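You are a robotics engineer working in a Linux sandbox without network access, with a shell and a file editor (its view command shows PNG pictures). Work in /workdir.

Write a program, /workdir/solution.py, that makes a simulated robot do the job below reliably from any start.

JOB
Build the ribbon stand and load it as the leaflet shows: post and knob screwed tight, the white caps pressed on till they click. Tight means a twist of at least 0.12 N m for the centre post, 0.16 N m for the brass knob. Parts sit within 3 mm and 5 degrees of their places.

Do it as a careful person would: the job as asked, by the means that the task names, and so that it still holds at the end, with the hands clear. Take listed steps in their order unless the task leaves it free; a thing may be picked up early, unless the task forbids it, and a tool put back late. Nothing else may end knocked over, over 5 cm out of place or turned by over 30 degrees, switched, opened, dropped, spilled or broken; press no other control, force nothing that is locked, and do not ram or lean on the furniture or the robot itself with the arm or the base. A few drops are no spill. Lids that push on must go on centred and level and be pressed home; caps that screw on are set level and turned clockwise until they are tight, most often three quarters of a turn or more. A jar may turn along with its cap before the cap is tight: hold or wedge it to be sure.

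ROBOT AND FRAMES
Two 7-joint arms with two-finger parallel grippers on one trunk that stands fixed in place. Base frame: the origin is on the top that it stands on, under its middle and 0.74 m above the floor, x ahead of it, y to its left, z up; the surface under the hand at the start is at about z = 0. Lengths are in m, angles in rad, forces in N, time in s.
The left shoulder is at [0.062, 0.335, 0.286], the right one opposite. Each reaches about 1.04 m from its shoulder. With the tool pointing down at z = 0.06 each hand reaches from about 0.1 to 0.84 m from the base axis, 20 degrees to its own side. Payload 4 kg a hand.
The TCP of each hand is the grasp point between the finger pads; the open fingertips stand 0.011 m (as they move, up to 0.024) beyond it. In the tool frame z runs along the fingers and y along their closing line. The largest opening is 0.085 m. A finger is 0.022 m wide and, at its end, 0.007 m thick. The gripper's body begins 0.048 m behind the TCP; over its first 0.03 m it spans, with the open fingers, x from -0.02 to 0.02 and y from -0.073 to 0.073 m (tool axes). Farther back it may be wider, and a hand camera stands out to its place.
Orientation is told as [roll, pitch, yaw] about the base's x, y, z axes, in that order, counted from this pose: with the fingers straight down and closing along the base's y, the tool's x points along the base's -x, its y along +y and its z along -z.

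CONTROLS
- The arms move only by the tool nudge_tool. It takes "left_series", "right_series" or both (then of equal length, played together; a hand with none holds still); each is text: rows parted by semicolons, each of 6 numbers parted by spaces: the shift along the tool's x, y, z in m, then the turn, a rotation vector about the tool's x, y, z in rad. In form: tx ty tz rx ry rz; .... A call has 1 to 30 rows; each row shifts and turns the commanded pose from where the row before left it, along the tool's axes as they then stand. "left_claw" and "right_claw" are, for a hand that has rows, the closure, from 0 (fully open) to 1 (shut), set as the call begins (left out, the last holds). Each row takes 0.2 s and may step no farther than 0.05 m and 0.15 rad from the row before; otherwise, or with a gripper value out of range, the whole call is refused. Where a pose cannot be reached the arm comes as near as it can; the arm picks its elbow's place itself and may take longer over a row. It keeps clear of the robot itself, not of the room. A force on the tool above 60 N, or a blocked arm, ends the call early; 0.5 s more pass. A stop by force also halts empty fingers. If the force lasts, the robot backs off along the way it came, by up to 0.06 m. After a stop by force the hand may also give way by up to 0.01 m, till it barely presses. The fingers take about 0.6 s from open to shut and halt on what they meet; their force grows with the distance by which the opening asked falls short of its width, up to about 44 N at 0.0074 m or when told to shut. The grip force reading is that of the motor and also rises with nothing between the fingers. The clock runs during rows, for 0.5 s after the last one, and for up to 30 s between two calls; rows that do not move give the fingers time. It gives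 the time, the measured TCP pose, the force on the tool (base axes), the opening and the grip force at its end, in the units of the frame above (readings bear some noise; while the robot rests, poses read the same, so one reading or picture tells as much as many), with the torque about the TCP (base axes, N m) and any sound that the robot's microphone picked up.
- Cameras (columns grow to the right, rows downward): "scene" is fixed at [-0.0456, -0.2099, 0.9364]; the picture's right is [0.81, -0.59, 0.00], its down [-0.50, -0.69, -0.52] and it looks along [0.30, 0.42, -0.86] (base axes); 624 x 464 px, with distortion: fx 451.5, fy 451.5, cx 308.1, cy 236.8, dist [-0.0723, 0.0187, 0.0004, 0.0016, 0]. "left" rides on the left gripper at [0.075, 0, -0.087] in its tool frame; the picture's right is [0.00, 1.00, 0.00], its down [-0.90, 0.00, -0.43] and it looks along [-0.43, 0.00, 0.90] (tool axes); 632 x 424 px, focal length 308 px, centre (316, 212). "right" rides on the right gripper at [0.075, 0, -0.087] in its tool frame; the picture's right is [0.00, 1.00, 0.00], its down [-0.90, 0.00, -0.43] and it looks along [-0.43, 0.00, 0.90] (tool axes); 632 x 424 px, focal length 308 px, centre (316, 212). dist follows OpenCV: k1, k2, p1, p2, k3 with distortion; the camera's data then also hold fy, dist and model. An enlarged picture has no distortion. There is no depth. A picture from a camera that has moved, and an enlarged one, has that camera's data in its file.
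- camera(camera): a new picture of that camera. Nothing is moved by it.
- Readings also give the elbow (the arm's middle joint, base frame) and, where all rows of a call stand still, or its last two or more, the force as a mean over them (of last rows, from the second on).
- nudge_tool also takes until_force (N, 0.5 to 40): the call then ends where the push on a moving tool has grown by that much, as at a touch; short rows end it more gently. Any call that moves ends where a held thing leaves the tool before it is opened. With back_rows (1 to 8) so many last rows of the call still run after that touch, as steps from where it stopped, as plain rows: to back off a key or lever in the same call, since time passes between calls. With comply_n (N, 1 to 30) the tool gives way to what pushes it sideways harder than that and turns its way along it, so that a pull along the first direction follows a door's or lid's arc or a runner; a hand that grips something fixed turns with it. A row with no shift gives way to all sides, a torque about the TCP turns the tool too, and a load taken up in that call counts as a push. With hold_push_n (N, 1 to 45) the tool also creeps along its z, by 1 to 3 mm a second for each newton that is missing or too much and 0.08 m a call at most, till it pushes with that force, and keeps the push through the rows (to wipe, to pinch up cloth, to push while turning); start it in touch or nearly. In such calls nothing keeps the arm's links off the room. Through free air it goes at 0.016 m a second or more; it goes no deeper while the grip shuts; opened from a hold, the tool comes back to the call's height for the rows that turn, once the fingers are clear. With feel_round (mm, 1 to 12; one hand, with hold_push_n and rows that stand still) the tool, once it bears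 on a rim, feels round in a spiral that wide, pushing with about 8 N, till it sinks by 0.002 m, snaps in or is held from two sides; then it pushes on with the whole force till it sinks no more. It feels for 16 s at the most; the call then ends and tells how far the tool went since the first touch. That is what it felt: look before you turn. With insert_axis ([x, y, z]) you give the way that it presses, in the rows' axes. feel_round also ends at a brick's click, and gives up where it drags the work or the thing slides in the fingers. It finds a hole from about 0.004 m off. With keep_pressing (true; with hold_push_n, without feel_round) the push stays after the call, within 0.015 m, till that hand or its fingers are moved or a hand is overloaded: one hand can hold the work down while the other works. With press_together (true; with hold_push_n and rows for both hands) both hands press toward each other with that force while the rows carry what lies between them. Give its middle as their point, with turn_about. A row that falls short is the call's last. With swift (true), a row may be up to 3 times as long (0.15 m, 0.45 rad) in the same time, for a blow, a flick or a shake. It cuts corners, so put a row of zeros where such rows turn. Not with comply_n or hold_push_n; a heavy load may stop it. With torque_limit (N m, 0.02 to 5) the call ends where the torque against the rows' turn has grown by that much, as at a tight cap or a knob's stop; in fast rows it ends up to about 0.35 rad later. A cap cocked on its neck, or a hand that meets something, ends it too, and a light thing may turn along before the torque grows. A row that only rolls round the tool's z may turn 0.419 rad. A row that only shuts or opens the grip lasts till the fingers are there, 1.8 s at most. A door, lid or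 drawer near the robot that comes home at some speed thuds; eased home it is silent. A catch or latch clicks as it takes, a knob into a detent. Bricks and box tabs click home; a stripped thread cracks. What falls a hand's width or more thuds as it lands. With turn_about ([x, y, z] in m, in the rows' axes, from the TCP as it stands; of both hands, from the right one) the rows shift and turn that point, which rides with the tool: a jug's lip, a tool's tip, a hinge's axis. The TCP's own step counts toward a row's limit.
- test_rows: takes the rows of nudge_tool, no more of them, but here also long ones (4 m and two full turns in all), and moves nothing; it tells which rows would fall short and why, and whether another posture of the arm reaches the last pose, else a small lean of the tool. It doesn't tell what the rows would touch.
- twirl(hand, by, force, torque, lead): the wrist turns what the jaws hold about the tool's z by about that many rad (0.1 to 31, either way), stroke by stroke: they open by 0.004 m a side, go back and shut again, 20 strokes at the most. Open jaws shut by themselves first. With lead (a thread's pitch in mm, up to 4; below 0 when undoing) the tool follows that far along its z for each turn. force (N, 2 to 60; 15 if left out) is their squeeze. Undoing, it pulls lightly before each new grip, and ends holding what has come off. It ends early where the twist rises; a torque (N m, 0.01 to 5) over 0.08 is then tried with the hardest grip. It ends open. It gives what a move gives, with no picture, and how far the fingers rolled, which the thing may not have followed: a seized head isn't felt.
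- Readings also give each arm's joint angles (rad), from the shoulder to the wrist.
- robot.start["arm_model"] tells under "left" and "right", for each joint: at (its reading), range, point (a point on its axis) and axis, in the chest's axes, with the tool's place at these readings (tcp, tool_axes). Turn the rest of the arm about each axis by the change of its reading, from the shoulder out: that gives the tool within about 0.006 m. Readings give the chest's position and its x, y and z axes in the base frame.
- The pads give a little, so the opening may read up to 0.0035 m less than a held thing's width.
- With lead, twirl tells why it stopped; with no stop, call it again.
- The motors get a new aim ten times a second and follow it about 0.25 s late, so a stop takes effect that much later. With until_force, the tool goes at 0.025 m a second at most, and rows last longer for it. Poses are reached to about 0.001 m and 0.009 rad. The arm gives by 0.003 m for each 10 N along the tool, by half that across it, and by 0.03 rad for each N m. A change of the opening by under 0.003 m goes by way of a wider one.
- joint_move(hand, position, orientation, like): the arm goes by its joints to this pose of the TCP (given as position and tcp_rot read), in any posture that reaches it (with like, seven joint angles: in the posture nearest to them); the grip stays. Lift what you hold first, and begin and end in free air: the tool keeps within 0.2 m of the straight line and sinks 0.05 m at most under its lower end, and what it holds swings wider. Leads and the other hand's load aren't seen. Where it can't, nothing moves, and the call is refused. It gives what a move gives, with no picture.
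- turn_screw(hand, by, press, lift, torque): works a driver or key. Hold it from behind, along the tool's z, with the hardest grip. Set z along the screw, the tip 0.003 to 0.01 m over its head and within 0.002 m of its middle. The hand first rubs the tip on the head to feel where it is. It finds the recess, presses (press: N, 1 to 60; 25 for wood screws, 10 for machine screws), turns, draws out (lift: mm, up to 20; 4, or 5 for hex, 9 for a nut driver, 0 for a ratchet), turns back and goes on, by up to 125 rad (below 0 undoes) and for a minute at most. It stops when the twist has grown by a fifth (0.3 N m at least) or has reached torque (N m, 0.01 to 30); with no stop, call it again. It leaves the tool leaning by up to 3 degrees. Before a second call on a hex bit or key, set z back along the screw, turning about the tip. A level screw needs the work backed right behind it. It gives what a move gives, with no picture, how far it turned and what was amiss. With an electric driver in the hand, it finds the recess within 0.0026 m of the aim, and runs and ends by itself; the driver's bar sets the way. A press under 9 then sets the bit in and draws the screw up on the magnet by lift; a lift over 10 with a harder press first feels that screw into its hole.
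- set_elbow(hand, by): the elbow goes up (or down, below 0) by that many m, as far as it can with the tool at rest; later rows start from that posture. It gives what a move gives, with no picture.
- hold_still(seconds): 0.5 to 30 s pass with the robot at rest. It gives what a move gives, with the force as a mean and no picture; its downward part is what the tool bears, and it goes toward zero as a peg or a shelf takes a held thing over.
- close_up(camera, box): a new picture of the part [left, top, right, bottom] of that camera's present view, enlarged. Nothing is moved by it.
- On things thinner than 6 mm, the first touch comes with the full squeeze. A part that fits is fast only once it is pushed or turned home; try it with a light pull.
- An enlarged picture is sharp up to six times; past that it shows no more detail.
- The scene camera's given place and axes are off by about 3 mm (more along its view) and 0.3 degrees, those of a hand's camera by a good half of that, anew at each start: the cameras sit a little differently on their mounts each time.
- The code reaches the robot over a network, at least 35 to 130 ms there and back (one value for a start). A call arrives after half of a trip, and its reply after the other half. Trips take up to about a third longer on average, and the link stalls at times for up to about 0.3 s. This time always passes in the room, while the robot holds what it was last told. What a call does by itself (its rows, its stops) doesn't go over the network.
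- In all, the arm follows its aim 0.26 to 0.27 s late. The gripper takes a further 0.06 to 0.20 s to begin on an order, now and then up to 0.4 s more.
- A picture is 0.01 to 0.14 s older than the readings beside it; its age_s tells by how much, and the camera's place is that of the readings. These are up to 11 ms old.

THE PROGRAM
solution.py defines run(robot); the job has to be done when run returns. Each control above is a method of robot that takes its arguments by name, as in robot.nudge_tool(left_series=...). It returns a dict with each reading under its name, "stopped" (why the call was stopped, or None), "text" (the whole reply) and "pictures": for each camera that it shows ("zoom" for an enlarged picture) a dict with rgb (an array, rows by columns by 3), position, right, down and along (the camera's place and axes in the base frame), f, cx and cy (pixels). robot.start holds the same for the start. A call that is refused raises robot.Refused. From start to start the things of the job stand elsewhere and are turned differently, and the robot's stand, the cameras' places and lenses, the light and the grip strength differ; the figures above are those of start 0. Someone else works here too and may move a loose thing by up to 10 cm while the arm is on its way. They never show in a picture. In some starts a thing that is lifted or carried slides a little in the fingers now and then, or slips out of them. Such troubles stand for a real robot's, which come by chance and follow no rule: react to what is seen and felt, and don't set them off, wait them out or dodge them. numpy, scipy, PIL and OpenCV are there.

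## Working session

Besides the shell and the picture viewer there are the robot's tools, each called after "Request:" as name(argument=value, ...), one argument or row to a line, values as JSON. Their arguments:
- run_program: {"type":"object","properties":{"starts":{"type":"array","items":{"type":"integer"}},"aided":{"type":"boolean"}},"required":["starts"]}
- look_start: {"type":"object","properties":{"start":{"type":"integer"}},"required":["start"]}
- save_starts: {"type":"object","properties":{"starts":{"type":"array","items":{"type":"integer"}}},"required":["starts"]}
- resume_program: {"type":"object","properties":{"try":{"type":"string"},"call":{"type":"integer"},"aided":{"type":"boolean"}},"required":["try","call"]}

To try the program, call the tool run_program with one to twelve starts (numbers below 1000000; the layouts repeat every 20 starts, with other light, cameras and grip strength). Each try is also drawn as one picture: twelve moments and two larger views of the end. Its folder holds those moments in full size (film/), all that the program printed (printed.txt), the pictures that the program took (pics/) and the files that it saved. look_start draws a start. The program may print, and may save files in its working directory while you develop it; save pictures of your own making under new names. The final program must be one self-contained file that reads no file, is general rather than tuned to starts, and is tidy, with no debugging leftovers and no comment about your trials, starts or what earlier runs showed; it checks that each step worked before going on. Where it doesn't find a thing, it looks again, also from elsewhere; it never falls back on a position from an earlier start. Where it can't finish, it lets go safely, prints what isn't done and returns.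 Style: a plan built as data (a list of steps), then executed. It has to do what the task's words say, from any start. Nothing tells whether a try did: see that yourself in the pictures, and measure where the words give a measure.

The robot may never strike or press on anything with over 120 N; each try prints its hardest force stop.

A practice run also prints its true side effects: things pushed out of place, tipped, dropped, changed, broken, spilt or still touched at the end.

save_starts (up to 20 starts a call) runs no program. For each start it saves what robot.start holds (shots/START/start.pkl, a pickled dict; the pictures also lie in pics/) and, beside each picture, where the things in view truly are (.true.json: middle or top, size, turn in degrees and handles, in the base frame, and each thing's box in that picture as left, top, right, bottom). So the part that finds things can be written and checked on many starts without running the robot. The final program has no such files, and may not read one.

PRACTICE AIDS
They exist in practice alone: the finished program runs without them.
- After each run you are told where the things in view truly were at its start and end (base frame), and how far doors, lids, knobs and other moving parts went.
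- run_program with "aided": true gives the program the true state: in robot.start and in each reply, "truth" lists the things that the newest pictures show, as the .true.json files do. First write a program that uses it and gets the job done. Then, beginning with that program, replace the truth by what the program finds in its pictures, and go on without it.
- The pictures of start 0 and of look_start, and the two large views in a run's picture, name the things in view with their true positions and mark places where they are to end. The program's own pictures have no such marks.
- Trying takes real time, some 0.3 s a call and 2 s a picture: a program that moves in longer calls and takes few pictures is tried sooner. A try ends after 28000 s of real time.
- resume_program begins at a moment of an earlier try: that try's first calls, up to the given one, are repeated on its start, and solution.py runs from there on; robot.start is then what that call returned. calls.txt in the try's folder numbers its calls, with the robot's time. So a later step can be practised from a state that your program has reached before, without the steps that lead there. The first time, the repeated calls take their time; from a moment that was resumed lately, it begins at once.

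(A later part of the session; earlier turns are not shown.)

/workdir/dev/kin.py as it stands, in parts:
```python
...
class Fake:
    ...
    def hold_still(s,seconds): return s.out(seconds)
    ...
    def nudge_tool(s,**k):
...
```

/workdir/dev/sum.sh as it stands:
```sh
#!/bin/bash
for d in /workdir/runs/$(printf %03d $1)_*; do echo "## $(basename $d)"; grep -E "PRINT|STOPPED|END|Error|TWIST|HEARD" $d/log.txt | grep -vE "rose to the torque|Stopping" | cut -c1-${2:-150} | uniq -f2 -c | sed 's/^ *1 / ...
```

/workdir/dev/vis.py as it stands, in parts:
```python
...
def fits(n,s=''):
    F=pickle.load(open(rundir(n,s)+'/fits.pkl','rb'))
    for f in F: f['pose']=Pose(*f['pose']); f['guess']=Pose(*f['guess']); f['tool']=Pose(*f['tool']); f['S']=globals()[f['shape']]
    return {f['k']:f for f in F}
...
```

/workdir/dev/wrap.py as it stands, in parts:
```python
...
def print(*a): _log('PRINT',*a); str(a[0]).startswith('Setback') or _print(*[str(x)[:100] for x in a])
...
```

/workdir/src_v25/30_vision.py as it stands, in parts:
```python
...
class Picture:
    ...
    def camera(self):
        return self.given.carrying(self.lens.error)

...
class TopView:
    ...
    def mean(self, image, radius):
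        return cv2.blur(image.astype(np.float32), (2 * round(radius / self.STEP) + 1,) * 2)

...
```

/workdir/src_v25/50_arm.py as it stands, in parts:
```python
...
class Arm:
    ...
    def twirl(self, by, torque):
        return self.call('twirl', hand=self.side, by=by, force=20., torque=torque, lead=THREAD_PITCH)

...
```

Request:
run_program(
  starts=[24,29,21,25,33,36,34,47],
  aided=true,
)

```text
start 24: the program ran to its end; ended at 1707 s after 897 calls; force stops 0; side effects: none; picture: runs/026_start24/film.png
truly, at the start (base frame, m): stand peg middle [0.37, 0.32, 0.076], turned -90.0 degrees; stand peg middle [0.37, 0.27, 0.076], turned -90.0 degrees; stand peg middle [0.37, 0.22, 0.076], turned -90.0 degrees; ribbon spool middle [0.081, -0.23, 0.013], turned 118.0 degrees; ribbon spool middle [0.193, -0.329, 0.02], turned -180.0 degrees; ribbon spool middle [0.467, -0.407, 0.013], turned -116.0 degrees; tape roll middle [0.268, -0.402, 0.017], turned -81.0 degrees; tape roll middle [0.181, -0.428, 0.013], turned -151.0 degrees; tape roll middle [0.399, -0.235, 0.02], turned 101.0 degrees; twine bobbin middle [0.131, -0.093, 0.017], turned -177.0 degrees; twine bobbin middle [0.34, -0.328, 0.02], turned 92.0 degrees; twine bobbin middle [0.54, -0.224, 0.013], turned -69.0 degrees; top plate middle [0.239, 0.282, 0.027], turned -80.0 degrees; centre post middle [0.37, 0.165, 0.066], turned -90.0 degrees; peg cap middle [0.452, 0.293, 0.01], turned 132.0 degrees; peg cap middle [0.35, -0.122, 0.017], turned 113.0 degrees
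truly, at the end (base frame, m): stand peg middle [0.321, 0.0, 0.076], turned -90.0 degrees; ribbon spool middle [0.322, 0.0, 0.046], turned 104.0 degrees; ribbon spool middle [0.321, 0.0, 0.072], turned 138.0 degrees; ribbon spool middle [0.32, 0.001, 0.098], turned -116.0 degrees; tape roll middle [0.238, 0.048, 0.046], turned -111.0 degrees; tape roll middle [0.237, 0.048, 0.072], turned 74.0 degrees; tape roll middle [0.237, 0.048, 0.098], turned 118.0 degrees; twine bobbin middle [0.237, -0.048, 0.046], turned 92.0 degrees; twine bobbin middle [0.238, -0.05, 0.072], turned -111.0 degrees; twine bobbin middle [0.237, -0.049, 0.098], turned -83.0 degrees; top plate middle [0.278, 0.0, 0.121], turned -89.0 degrees; centre post middle [0.265, 0.0, 0.086], turned -89.0 degrees; peg cap middle [0.321, 0.0, 0.138], turned 162.0 degrees; peg cap middle [0.237, -0.049, 0.138], turned 173.0 degrees; peg cap middle [0.236, 0.049, 0.138], turned 157.0 degrees; brass knob middle [0.265, 0.0, 0.137], turned 119.0 degrees
The ribbon stand is built and loaded.

start 29: the program ran to its end; ended at 1903 s after 992 calls; force stops 0; side effects: none; picture: runs/026_start29/film.png
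truly, at the start (base frame, m): stand peg middle [0.42, 0.47, 0.076], turned -90.0 degrees; stand peg middle [0.42, 0.42, 0.076], turned -90.0 degrees; stand peg middle [0.42, 0.37, 0.076], turned -90.0 degrees; ribbon spool middle [0.33, -0.092, 0.02], turned -90.0 degrees; ribbon spool middle [0.443, -0.177, 0.02], turned -139.0 degrees; ribbon spool middle [0.452, 0.171, 0.02], turned -90.0 degrees; tape roll middle [0.216, -0.018, 0.02], turned -99.0 degrees; tape roll middle [0.33, -0.008, 0.02], turned -90.0 degrees; tape roll middle [0.458, -0.273, 0.013], turned -150.0 degrees; twine bobbin middle [0.095, -0.173, 0.013], turned 123.0 degrees; twine bobbin middle [0.35, -0.173, 0.02], turned 13.0 degrees; twine bobbin middle [0.438, -0.038, 0.02], turned -46.0 degrees; top plate middle [0.289, 0.432, 0.027], turned -80.0 degrees; centre post middle [0.42, 0.315, 0.066], turned -90.0 degrees; peg cap middle [0.177, 0.066, 0.01], turned 87.0 degrees; peg cap middle [0.529, 0.39, 0.01], turned -54.0 degrees
truly, at the end (base frame, m): stand peg middle [0.371, 0.15, 0.076], turned -90.0 degrees; stand peg middle [0.287, 0.199, 0.076], turned 167.0 degrees; ribbon spool middle [0.371, 0.15, 0.046], turned -135.0 degrees; ribbon spool middle [0.372, 0.15, 0.072], turned -169.0 degrees; ribbon spool middle [0.371, 0.15, 0.098], turned -91.0 degrees; tape roll middle [0.287, 0.199, 0.046], turned 8.0 degrees; tape roll middle [0.287, 0.199, 0.072], turned 165.0 degrees; tape roll middle [0.287, 0.2, 0.098], turned -150.0 degrees; twine bobbin middle [0.287, 0.102, 0.046], turned 3.0 degrees; twine bobbin middle [0.287, 0.102, 0.072], turned 28.0 degrees; twine bobbin middle [0.287, 0.102, 0.098], turned -61.0 degrees; top plate middle [0.308, 0.138, 0.121], turned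 152.0 degrees; centre post middle [0.315, 0.15, 0.086], turned -116.0 degrees; peg cap middle [0.371, 0.151, 0.138], turned 144.0 degrees; peg cap middle [0.287, 0.101, 0.138], turned -70.0 degrees; peg cap middle [0.286, 0.198, 0.138], turned 166.0 degrees
The ribbon stand is built and loaded.

start 21: the program ran to its end; ended at 1674 s after 873 calls; force stops 0; side effects: none; picture: runs/026_start21/film.png
truly, at the start (base frame, m): stand peg middle [0.42, 0.57, 0.076], turned -90.0 degrees; stand peg middle [0.42, 0.52, 0.076], turned -90.0 degrees; stand peg middle [0.42, 0.47, 0.076], turned -90.0 degrees; ribbon spool middle [0.393, 0.098, 0.02], turned -153.0 degrees; ribbon spool middle [0.2, -0.071, 0.02], turned -30.0 degrees; ribbon spool middle [0.406, -0.016, 0.02], turned 40.0 degrees; tape roll middle [0.443, -0.194, 0.013], turned 119.0 degrees; tape roll middle [0.175, 0.293, 0.017], turned -33.0 degrees; tape roll middle [0.563, -0.073, 0.013], turned -113.0 degrees; twine bobbin middle [0.091, 0.087, 0.013], turned -115.0 degrees; twine bobbin middle [0.158, 0.014, 0.013], turned 32.0 degrees; twine bobbin middle [0.285, -0.001, 0.02], turned 100.0 degrees; top plate middle [0.289, 0.532, 0.027], turned -80.0 degrees; centre post middle [0.42, 0.415, 0.066], turned -90.0 degrees; peg cap middle [0.296, 0.075, 0.017], turned -169.0 degrees; peg cap middle [0.548, 0.52, 0.01], turned -111.0 degrees
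truly, at the end (base frame, m): ribbon spool middle [0.372, 0.25, 0.046], turned -168.0 degrees; ribbon spool middle [0.372, 0.251, 0.072], turned -46.0 degrees; ribbon spool middle [0.371, 0.252, 0.098], turned 70.0 degrees; tape roll middle [0.288, 0.299, 0.046], turned 118.0 degrees; tape roll middle [0.287, 0.299, 0.072], turned 11.0 degrees; tape roll middle [0.288, 0.299, 0.098], turned -119.0 degrees; twine bobbin middle [0.286, 0.201, 0.046], turned 154.0 degrees; twine bobbin middle [0.287, 0.201, 0.072], turned -58.0 degrees; twine bobbin middle [0.288, 0.202, 0.098], turned 99.0 degrees; top plate middle [0.329, 0.251, 0.121], turned -88.0 degrees; centre post middle [0.315, 0.25, 0.086], turned -88.0 degrees; peg cap middle [0.372, 0.252, 0.138], turned 155.0 degrees; peg cap middle [0.288, 0.201, 0.138], turned -176.0 degrees; peg cap middle [0.286, 0.298, 0.138], turned -128.0 degrees; brass knob middle [0.315, 0.25, 0.137], turned -80.0 degrees; pink t-shirt middle [0.339, -0.325, 0.035], its own corners (two of the hem, then the upper outer ends) [[0.258, -0.321, 0.002], [0.334, -0.302, 0.001], [0.355, -0.423, 0.001], [0.278, -0.252, 0.003]], the middle of its top edge [0.431, -0.378, 0.002], 17% lying open
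The ribbon stand is built and loaded.

start 25: the program ran to its end; ended at 1683 s after 884 calls; force stops 0; side effects: none; picture: runs/026_start25/film.png
truly, at the start (base frame, m): stand peg middle [0.42, 0.27, 0.076], turned -90.0 degrees; stand peg middle [0.42, 0.22, 0.076], turned -90.0 degrees; stand peg middle [0.42, 0.17, 0.076], turned -90.0 degrees; ribbon spool middle [0.445, -0.506, 0.013], turned 62.0 degrees; ribbon spool middle [0.533, -0.456, 0.013], turned 26.0 degrees; ribbon spool middle [0.122, -0.122, 0.013], turned -107.0 degrees; tape roll middle [0.249, -0.449, 0.017], turned 104.0 degrees; tape roll middle [0.422, -0.205, 0.02], turned 140.0 degrees; tape roll middle [0.383, -0.349, 0.02], turned 76.0 degrees; twine bobbin middle [0.526, -0.316, 0.013], turned -166.0 degrees; twine bobbin middle [0.315, -0.318, 0.02], turned 89.0 degrees; twine bobbin middle [0.206, -0.362, 0.02], turned -138.0 degrees; top plate middle [0.289, 0.232, 0.027], turned -80.0 degrees; centre post middle [0.42, 0.115, 0.066], turned -90.0 degrees; peg cap middle [0.506, 0.228, 0.01], turned -10.0 degrees; peg cap middle [0.548, 0.264, 0.01], turned -119.0 degrees
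truly, at the end (base frame, m): stand peg middle [0.371, -0.05, 0.076], turned -94.0 degrees; stand peg middle [0.287, -0.002, 0.076], turned -169.0 degrees; stand peg middle [0.287, -0.099, 0.076], turned -103.0 degrees; ribbon spool middle [0.371, -0.05, 0.046], turned 47.0 degrees; ribbon spool middle [0.371, -0.051, 0.072], turned 56.0 degrees; ribbon spool middle [0.371, -0.05, 0.098], turned -91.0 degrees; tape roll middle [0.287, -0.003, 0.046], turned 117.0 degrees; tape roll middle [0.287, -0.002, 0.072], turned 155.0 degrees; tape roll middle [0.287, -0.001, 0.098], turned 90.0 degrees; twine bobbin middle [0.285, -0.099, 0.046], turned -120.0 degrees; twine bobbin middle [0.286, -0.098, 0.072], turned -13.0 degrees; twine bobbin middle [0.286, -0.099, 0.098], turned -168.0 degrees; top plate middle [0.329, -0.05, 0.121], turned -90.0 degrees; centre post middle [0.315, -0.05, 0.086], turned -83.0 degrees; peg cap middle [0.287, -0.002, 0.138], turned -25.0 degrees; peg cap middle [0.371, -0.05, 0.138], turned -120.0 degrees
The ribbon stand is built and loaded.

start 33: the program ran to its end; ended at 1737 s after 937 calls; force stops 0; side effects: none; picture: runs/026_start33/film.png
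truly, at the start (base frame, m): stand peg middle [0.42, 0.27, 0.076], turned -90.0 degrees; stand peg middle [0.42, 0.22, 0.076], turned -90.0 degrees; stand peg middle [0.42, 0.17, 0.076], turned -90.0 degrees; ribbon spool middle [0.473, -0.49, 0.013], turned 83.0 degrees; ribbon spool middle [0.182, -0.367, 0.018], turned -78.0 degrees; ribbon spool middle [0.114, -0.183, 0.013], turned -90.0 degrees; tape roll middle [0.547, -0.284, 0.013], turned -80.0 degrees; tape roll middle [0.388, -0.308, 0.02], turned -177.0 degrees; tape roll middle [0.428, -0.219, 0.02], turned 12.0 degrees; twine bobbin middle [0.273, -0.475, 0.013], turned 72.0 degrees; twine bobbin middle [0.182, -0.291, 0.017], turned 151.0 degrees; twine bobbin middle [0.434, -0.375, 0.02], turned 113.0 degrees; top plate middle [0.289, 0.232, 0.027], turned -80.0 degrees; centre post middle [0.42, 0.115, 0.066], turned -90.0 degrees; peg cap middle [0.304, 0.104, 0.017], turned 37.0 degrees; peg cap middle [0.185, 0.027, 0.01], turned -172.0 degrees
truly, at the end (base frame, m): stand peg middle [0.371, -0.05, 0.076], turned -96.0 degrees; stand peg middle [0.287, -0.001, 0.076], turned 178.0 degrees; ribbon spool middle [0.37, -0.05, 0.046], turned 98.0 degrees; ribbon spool middle [0.372, -0.05, 0.072], turned -76.0 degrees; ribbon spool middle [0.371, -0.05, 0.098], turned -89.0 degrees; tape roll middle [0.287, -0.001, 0.046], turned 145.0 degrees; tape roll middle [0.287, -0.001, 0.072], turned -163.0 degrees; tape roll middle [0.287, -0.002, 0.098], turned 27.0 degrees; twine bobbin middle [0.287, -0.098, 0.046], turned -78.0 degrees; twine bobbin middle [0.287, -0.099, 0.072], turned 46.0 degrees; twine bobbin middle [0.288, -0.098, 0.098], turned 113.0 degrees; top plate middle [0.33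, -0.05, 0.121], turned -91.0 degrees; centre post middle [0.315, -0.05, 0.086], turned -89.0 degrees; peg cap middle [0.287, -0.098, 0.138], turned 112.0 degrees; peg cap middle [0.371, -0.05, 0.138], turned -157.0 degrees; peg cap middle [0.288, -0.001, 0.138], turned 101.0 degrees
The ribbon stand is built and loaded.

start 36: the program ran to its end; ended at 1610 s after 806 calls; force stops 0; side effects: none; picture: runs/026_start36/film.png
truly, at the start (base frame, m): stand peg middle [0.42, 0.57, 0.076], turned -90.0 degrees; stand peg middle [0.42, 0.52, 0.076], turned -90.0 degrees; stand peg middle [0.42, 0.47, 0.076], turned -90.0 degrees; ribbon spool middle [0.332, -0.147, 0.017], turned -9.0 degrees; ribbon spool middle [0.452, 0.078, 0.02], turned 170.0 degrees; ribbon spool middle [0.357, -0.056, 0.02], turned -45.0 degrees; tape roll middle [0.543, -0.105, 0.013], turned 48.0 degrees; tape roll middle [0.538, -0.022, 0.013], turned -119.0 degrees; tape roll middle [0.319, 0.101, 0.02], turned 25.0 degrees; twine bobbin middle [0.085, 0.091, 0.013], turned 34.0 degrees; twine bobbin middle [0.167, 0.079, 0.013], turned -142.0 degrees; twine bobbin middle [0.174, 0.171, 0.013], turned 51.0 degrees; top plate middle [0.289, 0.532, 0.027], turned -80.0 degrees; centre post middle [0.42, 0.415, 0.066], turned -90.0 degrees; peg cap middle [0.448, 0.64, 0.013], turned -149.0 degrees; peg cap middle [0.182, 0.312, 0.01], turned 118.0 degrees
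truly, at the end (base frame, m): stand peg middle [0.371, 0.251, 0.076], turned -150.0 degrees; stand peg middle [0.287, 0.299, 0.076], turned -60.0 degrees; stand peg middle [0.287, 0.202, 0.076], turned -136.0 degrees; ribbon spool middle [0.372, 0.25, 0.046], turned -40.0 degrees; ribbon spool middle [0.372, 0.25, 0.072], turned -160.0 degrees; ribbon spool middle [0.371, 0.25, 0.098], turned -90.0 degrees; tape roll middle [0.287, 0.299, 0.046], turned 32.0 degrees; tape roll middle [0.287, 0.299, 0.072], turned -124.0 degrees; tape roll middle [0.287, 0.299, 0.098], turned 54.0 degrees; twine bobbin middle [0.287, 0.202, 0.046], turned -55.0 degrees; twine bobbin middle [0.287, 0.202, 0.072], turned 128.0 degrees; twine bobbin middle [0.287, 0.202, 0.098], turned 81.0 degrees; top plate middle [0.329, 0.251, 0.121], turned -89.0 degrees; centre post middle [0.315, 0.25, 0.086], turned -117.0 degrees; peg cap middle [0.287, 0.202, 0.138], turned 141.0 degrees; peg cap middle [0.371, 0.251, 0.138], turned 132.0 degrees
The ribbon stand is built and loaded.

start 34: the program ran to its end; ended at 1721 s after 841 calls; force stops 0; side effects: none; picture: runs/026_start34/film.png
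truly, at the start (base frame, m): stand peg middle [0.42, 0.57, 0.076], turned -90.0 degrees; stand peg middle [0.42, 0.52, 0.076], turned -90.0 degrees; stand peg middle [0.42, 0.47, 0.076], turned -90.0 degrees; ribbon spool middle [0.577, -0.139, 0.013], turned 79.0 degrees; ribbon spool middle [0.44, 0.112, 0.02], turned 104.0 degrees; ribbon spool middle [0.228, 0.075, 0.02], turned -95.0 degrees; tape roll middle [0.235, -0.116, 0.02], turned -29.0 degrees; tape roll middle [0.305, -0.007, 0.02], turned -117.0 degrees; tape roll middle [0.223, -0.037, 0.02], turned 148.0 degrees; twine bobbin middle [0.18, 0.18, 0.017], turned -16.0 degrees; twine bobbin middle [0.538, 0.003, 0.013], turned -126.0 degrees; top plate middle [0.289, 0.532, 0.027], turned -80.0 degrees; centre post middle [0.42, 0.415, 0.066], turned -90.0 degrees; peg cap middle [0.269, 0.414, 0.017], turned -15.0 degrees; peg cap middle [0.138, 0.379, 0.01], turned -54.0 degrees; peg cap middle [0.359, 0.103, 0.017], turned 85.0 degrees
truly, at the end (base frame, m): stand peg middle [0.371, 0.25, 0.076], turned -148.0 degrees; stand peg middle [0.287, 0.299, 0.076], turned -57.0 degrees; ribbon spool middle [0.372, 0.25, 0.046], turned 34.0 degrees; ribbon spool middle [0.372, 0.251, 0.072], turned 59.0 degrees; ribbon spool middle [0.371, 0.251, 0.098], turned -96.0 degrees; tape roll middle [0.287, 0.298, 0.046], turned -30.0 degrees; tape roll middle [0.287, 0.299, 0.072], turned 18.0 degrees; tape roll middle [0.287, 0.299, 0.098], turned 103.0 degrees; twine bobbin middle [0.287, 0.202, 0.046], turned -76.0 degrees; twine bobbin middle [0.288, 0.202, 0.072], turned 117.0 degrees; twine bobbin middle [0.288, 0.201, 0.098], turned -126.0 degrees; top plate middle [0.329, 0.25, 0.121], turned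 -90.0 degrees; centre post middle [0.315, 0.25, 0.086], turned -90.0 degrees; peg cap middle [0.287, 0.299, 0.138], turned 104.0 degrees; peg cap middle [0.371, 0.25, 0.138], turned -54.0 degrees; peg cap middle [0.287, 0.202, 0.138], turned 85.0 degrees
The ribbon stand is built and loaded.

start 47: the program ran to its end; ended at 1779 s after 884 calls; force stops 0; side effects: none; picture: runs/026_start47/film.png
truly, at the start (base frame, m): stand peg middle [0.37, 0.52, 0.076], turned -90.0 degrees; stand peg middle [0.37, 0.47, 0.076], turned -90.0 degrees; stand peg middle [0.37, 0.42, 0.076], turned -90.0 degrees; ribbon spool middle [0.129, -0.04, 0.017], turned -179.0 degrees; ribbon spool middle [0.475, -0.178, 0.013], turned 24.0 degrees; ribbon spool middle [0.031, -0.127, 0.013], turned -96.0 degrees; tape roll middle [0.401, 0.014, 0.02], turned -173.0 degrees; tape roll middle [0.191, -0.157, 0.02], turned -70.0 degrees; tape roll middle [0.075, 0.18, 0.013], turned 88.0 degrees; twine bobbin middle [0.129, 0.081, 0.017], turned 149.0 degrees; twine bobbin middle [0.328, -0.154, 0.02], turned -167.0 degrees; twine bobbin middle [0.262, -0.03, 0.02], turned -10.0 degrees; top plate middle [0.239, 0.482, 0.027], turned -80.0 degrees; centre post middle [0.37, 0.365, 0.066], turned -90.0 degrees; peg cap middle [0.397, 0.065, 0.017], turned -167.0 degrees; peg cap middle [0.24, 0.388, 0.017], turned -94.0 degrees
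truly, at the end (base frame, m): stand peg middle [0.321, 0.2, 0.076], turned -61.0 degrees; stand peg middle [0.237, 0.249, 0.076], turned 120.0 degrees; stand peg middle [0.237, 0.152, 0.076], turned -150.0 degrees; ribbon spool middle [0.322, 0.201, 0.046], turned -121.0 degrees; ribbon spool middle [0.322, 0.2, 0.072], turned 159.0 degrees; ribbon spool middle [0.321, 0.2, 0.098], turned -81.0 degrees; tape roll middle [0.238, 0.249, 0.046], turned 158.0 degrees; tape roll middle [0.238, 0.249, 0.072], turned 20.0 degrees; tape roll middle [0.237, 0.249, 0.098], turned 103.0 degrees; twine bobbin middle [0.237, 0.151, 0.046], turned 75.0 degrees; twine bobbin middle [0.237, 0.151, 0.072], turned 133.0 degrees; twine bobbin middle [0.237, 0.152, 0.098], turned -25.0 degrees; top plate middle [0.28, 0.2, 0.121], turned -89.0 degrees; centre post middle [0.265, 0.2, 0.086], turned -134.0 degrees; peg cap middle [0.237, 0.249, 0.138], turned 118.0 degrees; peg cap middle [0.321, 0.2, 0.138], turned -94.0 degrees
The ribbon stand is built and loaded.
```

```bash
cd /workdir; dev/sum.sh 26 130 | grep -vE "TWIST|HEARD snap"
```

```text
## 026_start21
   544 1027.1  the teal tape is no longer where it was seen.
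   869 1664.5 PRINT The ribbon stand is built and loaded.
   873 1674.2 END cpu 81 real 1509 mem 260
## 026_start24
   892 1697.3 PRINT The ribbon stand is built and loaded.
   897 1706.6 END cpu 94 real 1600 mem 259
## 026_start25
   410  792.1  the orange bobbin does not sit right.
   626 1116.8 STOPPED joint_move stopped (right hand): the held thing left the tool; the commanded pose is now the measured one
   626 1116.8  the purple spool slipped out of the fingers.
   879 1671.9 PRINT The ribbon stand is built and loaded.
   884 1683.3 END cpu 84 real 1560 mem 253
## 026_start29
   888 1752.5  the fingers did not close squarely on the white cap.
   914 1786.5  there is no free spot on the mat.
   987 1892.5 PRINT The ribbon stand is built and loaded.
   992 1903.1 END cpu 87 real 1643 mem 249
## 026_start33
   293  628.5  the wood peg does not go onto its seat.
   932 1727.8 PRINT The ribbon stand is built and loaded.
   937 1737.0 END cpu 90 real 1632 mem 252
## 026_start34
   837 1710.3 PRINT The ribbon stand is built and loaded.
   841 1720.9 END cpu 106 real 1510 mem 253
## 026_start36
   801 1599.3 PRINT The ribbon stand is built and loaded.
   806 1609.5 END cpu 77 real 1452 mem 249
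## 026_start47
   880 1770.3 PRINT The ribbon stand is built and loaded.
   884 1778.6 END cpu 84 real 1566 mem 260
```

```bash
cd /workdir && cat > tmp/a.py <<'E'
exec(open('/workdir/dev/vis.py').read())
import itertools
for n in (24,25,26):
  for d in sorted(glob.glob('/workdir/runs/%03d_*'%n)):
    s=d.split('start')[1]; F=fits(n,s); seq={}
    for k,f in F.items():
        for t in f['truth'] or []:
            if (t['name'],t.get('centre',[0,0,0])[2]) in (('centre post',0.086),('top plate',0.121),('brass knob',0.137)): seq.setdefault(t['name'][-5:],[]).append((t['yaw'],f['step'][2]))
    print(n,s,' | '.join(k+' '+' '.join('%d@%s'%(y,next(g)[1]) for y,g in itertools.groupby(v,key=lambda e:e[0])) for k,v in seq.items()))
E
python tmp/a.py
```

```text
24 14  post -119@post -120@knob | plate -90@plate
24 15  post -88@post -89@knob | plate -90@plate -91@knob
24 17  post -117@post -119@knob | plate -90@plate -92@knob
24 18  post -90@post -88@knob | plate -90@plate -88@knob
24 19  post -87@post -89@knob | plate -90@plate -92@knob
24 2  post -88@post -89@knob | plate -90@plate
24 3  post -86@post -87@knob | plate -90@plate -91@knob
24 8  post -117@post | plate -90@plate -91@knob
25 20  post -90@post -87@knob -88@cap | plate -90@plate -88@knob
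25 24  post -90@post
25 26  post -87@post -89@knob | plate -90@plate -91@knob |  knob -24@cap
25 27  post -90@post | plate -90@plate
25 29  post -116@post
25 30  post -120@post -118@knob | plate -90@plate -88@knob -89@cap
25 31  post -90@post | plate -90@plate
25 32  post -87@post -90@knob -89@cap | plate -90@plate -93@knob -92@cap
26 21  post -90@post -88@knob | plate -90@plate -88@knob
26 24  post -90@post -89@knob | plate -90@plate -89@knob
26 25  post -83@post | plate -90@plate |  knob -170@knob
26 29  post -117@post -116@knob | plate 150@plate 152@knob
26 33  post -88@post -90@knob -89@cap | plate -90@plate -92@knob -91@cap
26 34  post -90@post | plate -90@plate
26 36  post -119@post -117@knob | plate -90@plate -89@knob
26 47  post -135@post -134@knob | plate -90@plate -89@knob
```

```bash
cd /workdir; grep -E "===" runs/026_start25/log.txt | head -3 | cut -c1-70; grep -E "TWIRL" runs/026_start25/log.txt | cut -c1-200; ls dev
```

```text
  83  184.7 === ('screw_on', 'brown', 'post', 'middle', 0.012, 0.0, 0.
 151  411.0 === ('slide_home', 'wood', 'peg', 'green', 0.0, -0.02, 0.0
 182  455.8 === ('slide_home', 'wood', 'peg', 'blue', 0.0, -0.02, 0.0,
 136  314.9 TWIRL {'hand': 'left', 'by': 31.0, 'force': 20.0, 'torque': 0.15, 'lead': 1.25} 16.232 6 [0.315, -0.0502, 0.1061] [-0.002, -0.007, -1.534]
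 137  366.2 TWIRL {'hand': 'left', 'by': 31.0, 'force': 20.0, 'torque': 0.15, 'lead': 1.25} 8.744 5 [0.3147, -0.0501, 0.1039] [-0.002, 0.011, 0.154]
 138  381.1 TWIRL {'hand': 'left', 'by': 1.5, 'force': 20.0, 'torque': 0.28, 'lead': 1.25} 0.506 2 [0.3161, -0.0512, 0.1036] [-0.003, 0.0, -0.74]
 756 1375.1 TWIRL {'hand': 'right', 'by': 31.0, 'force': 20.0, 'torque': 0.21, 'lead': 1.25} 17.802 6 [0.3147, -0.0503, 0.1593] [0.002, 0.0, -0.025]
 757 1437.0 TWIRL {'hand': 'right', 'by': 31.0, 'force': 20.0, 'torque': 0.21, 'lead': 1.25} 12.566 5 [0.3147, -0.0501, 0.157] [-0.005, -0.005, -0.028]
 758 1491.0 TWIRL {'hand': 'right', 'by': 31.0, 'force': 20.0, 'torque': 0.21, 'lead': 1.25} 7.4 5 [0.3146, -0.05, 0.1559] [0.003, 0.005, 2.544]
build.sh
c1.py
c2.py
c3.py
c4.py
c5.py
c6.py
c7.py
e1.py
e2.py
ed.py
fin.py
fuzz.py
gripeval.py
kin.py
lg.sh
lib0.py
mkscenes.py
p1.py
scenes.pkl
shapefit.py
slides.py
sum.sh
t1.py
t2.py
undef.py
util.py
vis.py
wrap.py
```

```bash
cd /workdir && cat > solution.py <<'E'
import numpy as np
def run(robot):
    h='left' if robot.start['left_position'][2]<0.2 else 'right'
    def go(a,**k):
        robot.nudge_tool(**{h+'_series':'0 0 0 0 0 %f;0 0 0 0 0 %f'%(a/2,a/2)},**k)
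        M=[robot.hold_still(seconds=1.) for _ in range(3)]; r=M[-1]
        T=robot.camera(camera=h)['truth']
        print('%5.1f hand %.1f Mz %.3f w %.4f g %.0f'%(np.degrees(a),np.degrees(r[h+'_tcp_rot'][2]),np.mean([m[h+'_moment'][2] for m in M]),r[h+'_gripper_width'],r[h+'_grip_force']),[(t['name'][-4:],t['yaw']) for t in T if t['name'] in('centre post','brass knob','top plate') and t['centre'][2]>0.08])
    go(0); go(0,**{h+'_claw':1.})
    for a in [1]*6+[-1]*10+[-3]*8+[3]*8+[1]*6: go(np.radians(a))
E
```

```text
(no output)
```

Request:
resume_program(
  try="026_start25",
  call=137,
  aided=true,
)

```text
start 25: the program ran to its end; ended at 602 s after 200 calls; force stops 0; side effects: stand post is still touched; picture: runs/027_start25/film.png
truly, at the start (base frame, m): stand peg middle [0.42, 0.27, 0.076], turned -90.0 degrees; stand peg middle [0.42, 0.22, 0.076], turned -90.0 degrees; stand peg middle [0.42, 0.17, 0.076], turned -90.0 degrees; ribbon spool middle [0.445, -0.506, 0.013], turned 62.0 degrees; ribbon spool middle [0.533, -0.456, 0.013], turned 26.0 degrees; ribbon spool middle [0.122, -0.122, 0.013], turned -107.0 degrees; tape roll middle [0.249, -0.449, 0.017], turned 104.0 degrees; tape roll middle [0.422, -0.205, 0.02], turned 140.0 degrees; tape roll middle [0.383, -0.349, 0.02], turned 76.0 degrees; twine bobbin middle [0.526, -0.316, 0.013], turned -166.0 degrees; twine bobbin middle [0.315, -0.318, 0.02], turned 89.0 degrees; twine bobbin middle [0.206, -0.362, 0.02], turned -138.0 degrees; top plate middle [0.289, 0.232, 0.027], turned -80.0 degrees; centre post middle [0.42, 0.115, 0.066], turned -90.0 degrees; peg cap middle [0.506, 0.228, 0.01], turned -10.0 degrees; peg cap middle [0.548, 0.264, 0.01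], turned -119.0 degrees
truly, at the end (base frame, m): stand peg middle [0.415, 0.213, 0.076], turned -94.0 degrees; stand peg middle [0.412, 0.163, 0.076], turned -93.0 degrees; ribbon spool middle [0.445, -0.506, 0.013], turned 62.0 degrees; ribbon spool middle [0.533, -0.456, 0.013], turned 26.0 degrees; ribbon spool middle [0.122, -0.122, 0.013], turned -107.0 degrees; tape roll middle [0.249, -0.45, 0.017], turned 104.0 degrees; tape roll middle [0.422, -0.205, 0.02], turned 140.0 degrees; tape roll middle [0.383, -0.349, 0.02], turned 76.0 degrees; twine bobbin middle [0.526, -0.316, 0.013], turned -166.0 degrees; twine bobbin middle [0.315, -0.318, 0.02], turned 89.0 degrees; twine bobbin middle [0.206, -0.362, 0.02], turned -138.0 degrees; top plate middle [0.289, 0.232, 0.027], turned -80.0 degrees; centre post middle [0.315, -0.05, 0.086], turned -75.0 degrees; peg cap middle [0.506, 0.228, 0.01], turned -10.0 degrees; peg cap middle [0.357, 0.085, 0.017], turned -76.0 degrees; brass knob middle [0.184, 0.151, 0.012], turned -152.0 degrees
  0.0 hand 8.8 Mz -0.017 w 0.0328 g 0 [('post', -76.0)]
  0.0 hand 8.8 Mz -0.003 w 0.0216 g 31 [('post', -76.0)]
  1.0 hand 8.3 Mz 0.143 w 0.0216 g 31 [('post', -76.0)]
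  1.0 hand 7.4 Mz 0.120 w 0.0216 g 31 [('post', -77.0)]
  1.0 hand 6.4 Mz 0.180 w 0.0216 g 31 [('post', -77.0)]
  1.0 hand 5.4 Mz 0.157 w 0.0216 g 31 [('post', -78.0)]
  1.0 hand 4.2 Mz 0.160 w 0.0216 g 30 [('post', -79.0)]
  1.0 hand 3.4 Mz 0.163 w 0.0216 g 31 [('post', -80.0)]
 -1.0 hand 3.6 Mz -0.167 w 0.0216 g 31 [('post', -80.0)]
 -1.0 hand 4.6 Mz -0.197 w 0.0216 g 30 [('post', -79.0)]
 -1.0 hand 5.8 Mz -0.197 w 0.0216 g 31 [('post', -78.0)]
 -1.0 hand 6.8 Mz -0.137 w 0.0216 g 31 [('post', -77.0)]
 -1.0 hand 7.7 Mz -0.153 w 0.0216 g 31 [('post', -76.0)]
 -1.0 hand 8.7 Mz -0.177 w 0.0216 g 31 [('post', -75.0)]
 -1.0 hand 9.7 Mz -0.163 w 0.0216 g 31 [('post', -74.0)]
 -1.0 hand 10.9 Mz -0.113 w 0.0216 g 31 [('post', -73.0)]
 -1.0 hand 11.8 Mz -0.130 w 0.0216 g 31 [('post', -72.0)]
 -1.0 hand 12.8 Mz -0.097 w 0.0216 g 31 [('post', -72.0)]
 -3.0 hand 15.7 Mz -0.097 w 0.0216 g 31 [('post', -69.0)]
 -3.0 hand 18.7 Mz -0.087 w 0.0216 g 31 [('post', -66.0)]
 -3.0 hand 21.9 Mz -0.043 w 0.0216 g 31 [('post', -63.0)]
 -3.0 hand 24.7 Mz -0.070 w 0.0216 g 30 [('post', -60.0)]
 -3.0 hand 28.1 Mz -0.040 w 0.0216 g 31 [('post', -56.0)]
 -3.0 hand 31.1 Mz -0.010 w 0.0216 g 31 [('post', -53.0)]
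 -3.0 hand 33.9 Mz -0.020 w 0.0216 g 30 [('post', -51.0)]
 -3.0 hand 36.8 Mz 0.007 w 0.0216 g 30 [('post', -48.0)]
  3.0 hand 34.1 Mz -0.027 w 0.0216 g 31 [('post', -50.0)]
  3.0 hand 31.0 Mz 0.020 w 0.0216 g 31 [('post', -53.0)]
  3.0 hand 28.0 Mz -0.003 w 0.0216 g 30 [('post', -56.0)]
  3.0 hand 25.3 Mz -0.003 w 0.0216 g 31 [('post', -59.0)]
  3.0 hand 22.1 Mz 0.047 w 0.0216 g 30 [('post', -62.0)]
  3.0 hand 19.2 Mz 0.047 w 0.0216 g 31 [('post', -65.0)]
  3.0 hand 16.0 Mz 0.050 w 0.0216 g 31 [('post', -68.0)]
  3.0 hand 13.2 Mz 0.143 w 0.0216 g 31 [('post', -71.0)]
  1.0 hand 12.3 Mz 0.093 w 0.0216 g 31 [('post', -71.0)]
  1.0 hand 11.3 Mz 0.083 w 0.0216 g 31 [('post', -72.0)]
  1.0 hand 10.3 Mz 0.110 w 0.0216 g 31 [('post', -73.0)]
  1.0 hand 9.3 Mz 0.097 w 0.0216 g 31 [('post', -74.0)]
  1.0 hand 8.3 Mz 0.127 w 0.0216 g 31 [('post', -75.0)]
  1.0 hand 7.3 Mz 0.103 w 0.0216 g 31 [('post', -75.0)]
```

```bash
cd /workdir
cat > tmp/a.py <<'E'
exec(open('/workdir/dev/vis.py').read())
import itertools,json
for n in (24,25,26):
  for d in sorted(glob.glob('/workdir/runs/%03d_*'%n)):
    s=d.split('start')[1]; F=fits(n,s); seq=[]
    for k,f in F.items():
        for t in f['truth'] or []:
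            if t['name']=='brass knob': seq.append((t['yaw'],t['centre'][2]))
    print(n,s,[y for y,g in itertools.groupby(seq)][-4:])
E
python tmp/a.py; ls runs/026_start25/pics | tail -4; ls runs/026_start25/film
```

```text
24 14 []
24 15 []
24 17 []
24 18 [(49.0, 0.012)]
24 19 []
24 2 []
24 3 []
24 8 []
25 20 []
25 24 []
25 26 [(-20.0, 0.019), (-20.0, 0.035), (-19.0, 0.019), (-24.0, 0.137)]
25 27 []
25 29 []
25 30 []
25 31 []
25 32 []
26 21 []
26 24 []
26 25 [(-152.0, 0.012), (-152.0, 0.17), (-152.0, 0.145), (-170.0, 0.137)]
26 29 []
26 33 []
26 34 []
26 36 []
26 47 []
934_zoom.json
934_zoom.png
937_zoom.json
937_zoom.png
00_0s.png
01_48s.png
02_92s.png
03_157s.png
04_219s.png
05_410s.png
06_562s.png
07_770s.png
08_1000s.png
09_1230s.png
10_1491s.png
11_1683s.png
```

```bash
cd /workdir && sed -i 's/for a in \[1\]\*6.*: go/for a in [1]*4+[-1]*4+[-3]*3+[3]*3+[2]*10: go/' solution.py && tail -1 solution.py
```

```text
    for a in [1]*4+[-1]*4+[-3]*3+[3]*3+[2]*10: go(np.radians(a))
```

Request:
resume_program(
  try="026_start25",
  call=758,
  aided=true,
)

```text
start 25: the program ran to its end; ended at 1641 s after 130 calls; force stops 0; side effects: stand knob is still touched; picture: runs/028_start25/film.png
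truly, at the start (base frame, m): stand peg middle [0.42, 0.27, 0.076], turned -90.0 degrees; stand peg middle [0.42, 0.22, 0.076], turned -90.0 degrees; stand peg middle [0.42, 0.17, 0.076], turned -90.0 degrees; ribbon spool middle [0.445, -0.506, 0.013], turned 62.0 degrees; ribbon spool middle [0.533, -0.456, 0.013], turned 26.0 degrees; ribbon spool middle [0.122, -0.122, 0.013], turned -107.0 degrees; tape roll middle [0.249, -0.449, 0.017], turned 104.0 degrees; tape roll middle [0.422, -0.205, 0.02], turned 140.0 degrees; tape roll middle [0.383, -0.349, 0.02], turned 76.0 degrees; twine bobbin middle [0.526, -0.316, 0.013], turned -166.0 degrees; twine bobbin middle [0.315, -0.318, 0.02], turned 89.0 degrees; twine bobbin middle [0.206, -0.362, 0.02], turned -138.0 degrees; top plate middle [0.289, 0.232, 0.027], turned -80.0 degrees; centre post middle [0.42, 0.115, 0.066], turned -90.0 degrees; peg cap middle [0.506, 0.228, 0.01], turned -10.0 degrees; peg cap middle [0.548, 0.264, 0.01], turned -119.0 degrees
truly, at the end (base frame, m): stand peg middle [0.371, -0.051, 0.076], turned -101.0 degrees; stand peg middle [0.288, -0.002, 0.076], turned -169.0 degrees; stand peg middle [0.286, -0.099, 0.076], turned -105.0 degrees; ribbon spool middle [0.372, -0.051, 0.046], turned 46.0 degrees; ribbon spool middle [0.371, -0.05, 0.072], turned 58.0 degrees; ribbon spool middle [0.148, -0.047, 0.013], turned -95.0 degrees; tape roll middle [0.287, -0.003, 0.046], turned 113.0 degrees; tape roll middle [0.287, -0.002, 0.072], turned 154.0 degrees; tape roll middle [0.287, -0.002, 0.098], turned 90.0 degrees; twine bobbin middle [0.288, -0.099, 0.046], turned -120.0 degrees; twine bobbin middle [0.287, -0.098, 0.072], turned -15.0 degrees; twine bobbin middle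 [0.287, -0.099, 0.098], turned -167.0 degrees; top plate middle [0.329, -0.05, 0.121], turned -91.0 degrees; centre post middle [0.315, -0.051, 0.086], turned -83.0 degrees; peg cap middle [0.506, 0.228, 0.01], turned -10.0 degrees; peg cap middle [0.357, 0.085, 0.017], turned -76.0 degrees
  0.0 hand 143.1 Mz -0.010 w 0.0447 g 0 [('late', -90.0), ('post', -83.0), ('knob', -171.0)]
  0.0 hand 143.1 Mz 0.023 w 0.0294 g 31 [('late', -90.0), ('post', -83.0), ('knob', -171.0)]
  1.0 hand 142.0 Mz 0.113 w 0.0294 g 30 [('late', -90.0), ('post', -83.0), ('knob', -172.0)]
  1.0 hand 141.2 Mz 0.117 w 0.0294 g 31 [('late', -90.0), ('post', -83.0), ('knob', -173.0)]
  1.0 hand 140.1 Mz 0.133 w 0.0294 g 31 [('late', -90.0), ('post', -83.0), ('knob', -173.0)]
  1.0 hand 139.2 Mz 0.130 w 0.0294 g 30 [('late', -91.0), ('post', -83.0), ('knob', -174.0)]
 -1.0 hand 139.7 Mz -0.027 w 0.0294 g 31 [('late', -90.0), ('post', -83.0), ('knob', -174.0)]
 -1.0 hand 140.8 Mz -0.053 w 0.0294 g 31 [('late', -90.0), ('post', -83.0), ('knob', -173.0)]
 -1.0 hand 141.8 Mz -0.047 w 0.0294 g 31 [('late', -90.0), ('post', -83.0), ('knob', -173.0)]
 -1.0 hand 143.0 Mz -0.010 w 0.0294 g 31 [('late', -90.0), ('post', -83.0), ('knob', -173.0)]
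 -3.0 hand 145.7 Mz -0.017 w 0.0294 g 30 [('late', -90.0), ('post', -83.0), ('knob', -173.0)]
 -3.0 hand 148.7 Mz -0.043 w 0.0294 g 31 [('late', -90.0), ('post', -83.0), ('knob', -172.0)]
 -3.0 hand 151.6 Mz -0.050 w 0.0294 g 31 [('late', -89.0), ('post', -81.0), ('knob', -170.0)]
  3.0 hand 149.0 Mz 0.110 w 0.0294 g 30 [('late', -90.0), ('post', -83.0), ('knob', -172.0)]
  3.0 hand 146.1 Mz 0.110 w 0.0294 g 31 [('late', -90.0), ('post', -83.0), ('knob', -173.0)]
  3.0 hand 143.0 Mz 0.103 w 0.0294 g 31 [('late', -90.0), ('post', -83.0), ('knob', -173.0)]
  2.0 hand 140.9 Mz 0.140 w 0.0294 g 31 [('late', -91.0), ('post', -83.0), ('knob', -174.0)]
  2.0 hand 139.1 Mz 0.133 w 0.0294 g 31 [('late', -91.0), ('post', -83.0), ('knob', -174.0)]
  2.0 hand 136.9 Mz 0.133 w 0.0294 g 30 [('late', -91.0), ('post', -83.0), ('knob', -175.0)]
  2.0 hand 135.0 Mz 0.133 w 0.0294 g 30 [('late', -91.0), ('post', -83.0), ('knob', -176.0)]
  2.0 hand 132.9 Mz 0.130 w 0.0300 g 31 [('late', -91.0), ('post', -83.0), ('knob', -176.0)]
  2.0 hand 131.2 Mz 0.143 w 0.0300 g 31 [('late', -91.0), ('post', -83.0), ('knob', -176.0)]
  2.0 hand 128.9 Mz 0.090 w 0.0300 g 31 [('late', -91.0), ('post', -83.0), ('knob', -176.0)]
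  2.0 hand 127.2 Mz 0.117 w 0.0300 g 30 [('late', -91.0), ('post', -83.0), ('knob', -177.0)]
  2.0 hand 124.8 Mz 0.083 w 0.0295 g 31 [('late', -91.0), ('post', -83.0), ('knob', -177.0)]
  2.0 hand 122.9 Mz 0.063 w 0.0295 g 31 [('late', -91.0), ('post', -83.0)]
```

```bash
cd /workdir && cat > solution.py <<'E'
import numpy as np
def run(robot):
    h='left' if robot.start['left_position'][2]<0.2 else 'right'
    def rep(t,r0):
        M=[r0]+[robot.hold_still(seconds=0.5) for _ in range(2)]; r=M[-1]
        T=robot.camera(camera=h)['truth']
        print(t,'hand %.1f z %.4f w %.4f g %.0f q7 %.2f'%(np.degrees(r[h+'_tcp_rot'][2]),r[h+'_position'][2],r[h+'_gripper_width'],r[h+'_grip_force'],r[h+'_joint angles'][6]),[m[h+'_moment'][2] for m in M],r[h+'_contact_force'],[int(t['yaw']) for t in T if t['name'] in('centre post','brass knob','top plate') and t['centre'][2]>0.08],str(r0['stopped'])[:50],r0.get('fingers rolled',''))
    def go(a,n=2,**k): rep('%5.1f'%a,robot.nudge_tool(**{h+'_series':';'.join(['0 0 0 0 0 %f'%(np.radians(a)/n)]*n)},**k))
    go(0); go(-90,6); go(0,**{h+'_claw':1.})
    robot.camera(camera='scene')
    for a in [1,1,1,-1,-1,-1,-3,-3,3,3]: go(a)
    go(-10,10,torque_limit=0.16); go(10,10,torque_limit=0.16);go(10,10,torque_limit=0.16); go(20,4); go(40,4); go(-20,4)
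    for t in (0.21,0.26,0.3): rep('twirl %.2f'%t,robot.twirl(hand=h,by=1.5,force=20,torque=t,lead=1.25))
E
```

```text
(no output)
```

Request:
resume_program(
  try="026_start25",
  call=758,
  aided=true,
)

```text
start 25: the program ran to its end; ended at 1596 s after 89 calls; force stops 0; side effects: none; picture: runs/029_start25/film.png
truly, at the start (base frame, m): stand peg middle [0.42, 0.27, 0.076], turned -90.0 degrees; stand peg middle [0.42, 0.22, 0.076], turned -90.0 degrees; stand peg middle [0.42, 0.17, 0.076], turned -90.0 degrees; ribbon spool middle [0.445, -0.506, 0.013], turned 62.0 degrees; ribbon spool middle [0.533, -0.456, 0.013], turned 26.0 degrees; ribbon spool middle [0.122, -0.122, 0.013], turned -107.0 degrees; tape roll middle [0.249, -0.449, 0.017], turned 104.0 degrees; tape roll middle [0.422, -0.205, 0.02], turned 140.0 degrees; tape roll middle [0.383, -0.349, 0.02], turned 76.0 degrees; twine bobbin middle [0.526, -0.316, 0.013], turned -166.0 degrees; twine bobbin middle [0.315, -0.318, 0.02], turned 89.0 degrees; twine bobbin middle [0.206, -0.362, 0.02], turned -138.0 degrees; top plate middle [0.289, 0.232, 0.027], turned -80.0 degrees; centre post middle [0.42, 0.115, 0.066], turned -90.0 degrees; peg cap middle [0.506, 0.228, 0.01], turned -10.0 degrees; peg cap middle [0.548, 0.264, 0.01], turned -119.0 degrees
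truly, at the end (base frame, m): stand peg middle [0.371, -0.05, 0.076], turned -102.0 degrees; stand peg middle [0.287, -0.001, 0.076], turned -169.0 degrees; stand peg middle [0.287, -0.098, 0.076], turned -101.0 degrees; ribbon spool middle [0.371, -0.05, 0.046], turned 47.0 degrees; ribbon spool middle [0.371, -0.049, 0.072], turned 58.0 degrees; ribbon spool middle [0.148, -0.047, 0.013], turned -95.0 degrees; tape roll middle [0.287, -0.003, 0.046], turned 113.0 degrees; tape roll middle [0.286, -0.002, 0.072], turned 155.0 degrees; tape roll middle [0.287, -0.001, 0.098], turned 90.0 degrees; twine bobbin middle [0.288, -0.099, 0.046], turned -119.0 degrees; twine bobbin middle [0.287, -0.099, 0.072], turned -13.0 degrees; twine bobbin middle [0.288, -0.099, 0.098], turned -165.0 degrees; top plate middle [0.329, -0.05, 0.121], turned -90.0 degrees; centre post middle [0.315, -0.05, 0.086], turned -83.0 degrees; peg cap middle [0.357, 0.085, 0.017], turned -76.0 degrees; brass knob middle [0.315, -0.05, 0.137], turned -175.0 degrees
27.0 z 0.1544 w 0.0294 g 31 q7 -0.20 [-0.01, -0.01, -0.03] [2.3, -0.4, -0.4] [-90, -83, -171] None 
  1.0 hand -128.1 z 0.1544 w 0.0294 g 31 q7 -0.22 [0.11, 0.11, 0.07] [2.3, -1.4, -0.5] [-90, -83, -172] None 
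  1.0 hand -129.0 z 0.1543 w 0.0294 g 31 q7 -0.22 [0.15, 0.1, 0.11] [1.4, -1.7, -0.6] [-90, -83, -172] None 
  1.0 hand -130.0 z 0.1542 w 0.0294 g 31 q7 -0.24 [0.18, 0.14, 0.14] [0.6, -0.2, -0.8] [-90, -83, -172] None 
 -1.0 hand -129.4 z 0.1542 w 0.0294 g 31 q7 -0.23 [-0.18, -0.14, -0.07] [-0.3, -0.3, 0.4] [-90, -83, -171] None 
 -1.0 hand -128.4 z 0.1542 w 0.0294 g 31 q7 -0.21 [-0.2, -0.1, -0.05] [-0.5, -0.2, -0.5] [-90, -82, -170] None 
 -1.0 hand -127.4 z 0.1542 w 0.0294 g 31 q7 -0.20 [-0.17, -0.1, -0.05] [-0.1, 0.0, 0.9] [-89, -81, -169] None 
 -3.0 hand -124.4 z 0.1542 w 0.0294 g 31 q7 -0.16 [-0.16, -0.06, -0.03] [-0.1, -0.8, 0.4] [-86, -79, -167] None 
 -3.0 hand -121.3 z 0.1542 w 0.0294 g 31 q7 -0.11 [-0.2, -0.15, -0.1] [-0.7, 0.3, -0.4] [-85, -78, -163] None 
  3.0 hand -124.0 z 0.1541 w 0.0294 g 30 q7 -0.15 [0.16, 0.09, 0.11] [2.1, -1.5, 0.2] [-87, -79, -165] None 
  3.0 hand -126.9 z 0.1541 w 0.0294 g 30 q7 -0.19 [0.17, 0.09, 0.08] [0.5, -0.3, 0.3] [-89, -82, -168] None 
-10.0 hand -126.3 z 0.1541 w 0.0294 g 31 q7 -0.18 [0.17, 0.11, 0.1] [-0.2, 0.0, -0.4] [-88, -81, -167] stopped in row 3 (right hand): the torque grew by  
 10.0 hand -129.4 z 0.1540 w 0.0294 g 31 q7 -0.23 [-0.07, -0.06, -0.04] [0.5, 0.0, -0.2] [-90, -83, -169] stopped in row 4 (right hand): the torque grew by  
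 10.0 hand -129.9 z 0.1540 w 0.0294 g 31 q7 -0.24 [-0.12, -0.1, -0.02] [-1.0, -0.4, 0.6] [-90, -83, -169] stopped in row 3 (right hand): the torque grew by  
 20.0 hand -149.4 z 0.1536 w 0.0294 g 31 q7 -0.52 [0.25, 0.14, 0.09] [-1.3, -2.7, 0.3] [-90, -83, -173] None 
 40.0 hand 170.5 z 0.1534 w 0.0300 g 31 q7 -1.12 [0.19, 0.12, 0.1] [-1.1, 0.0, 0.2] [-90, -83, -175] None 
-20.0 hand -169.8 z 0.1535 w 0.0296 g 31 q7 -0.82 [-0.21, -0.1, -0.08] [1.0, 1.8, -0.1] [-85, -78, -169] None 
twirl 0.21 hand -177.6 z 0.1534 w 0.0448 g 0 q7 -0.94 [0.03, 0.03, 0.01] [-0.4, 0.5, 0.0] [-89, -82, -173] the twist at the wrist rose to the torque asked fo 0.017
twirl 0.26 hand 177.3 z 0.1532 w 0.0448 g 0 q7 -1.01 [0.03, 0.01, -0.01] [-0.4, -0.5, -0.3] [-90, -83, -174] the twist at the wrist rose to the torque asked fo 0.017
twirl 0.30 hand 173.7 z 0.1530 w 0.0448 g 0 q7 -1.07 [0.01, -0.01, 0.01] [0.2, 0.2, -0.5] [-90, -83, -175] the twist at the wrist rose to the torque asked fo 0.017
```

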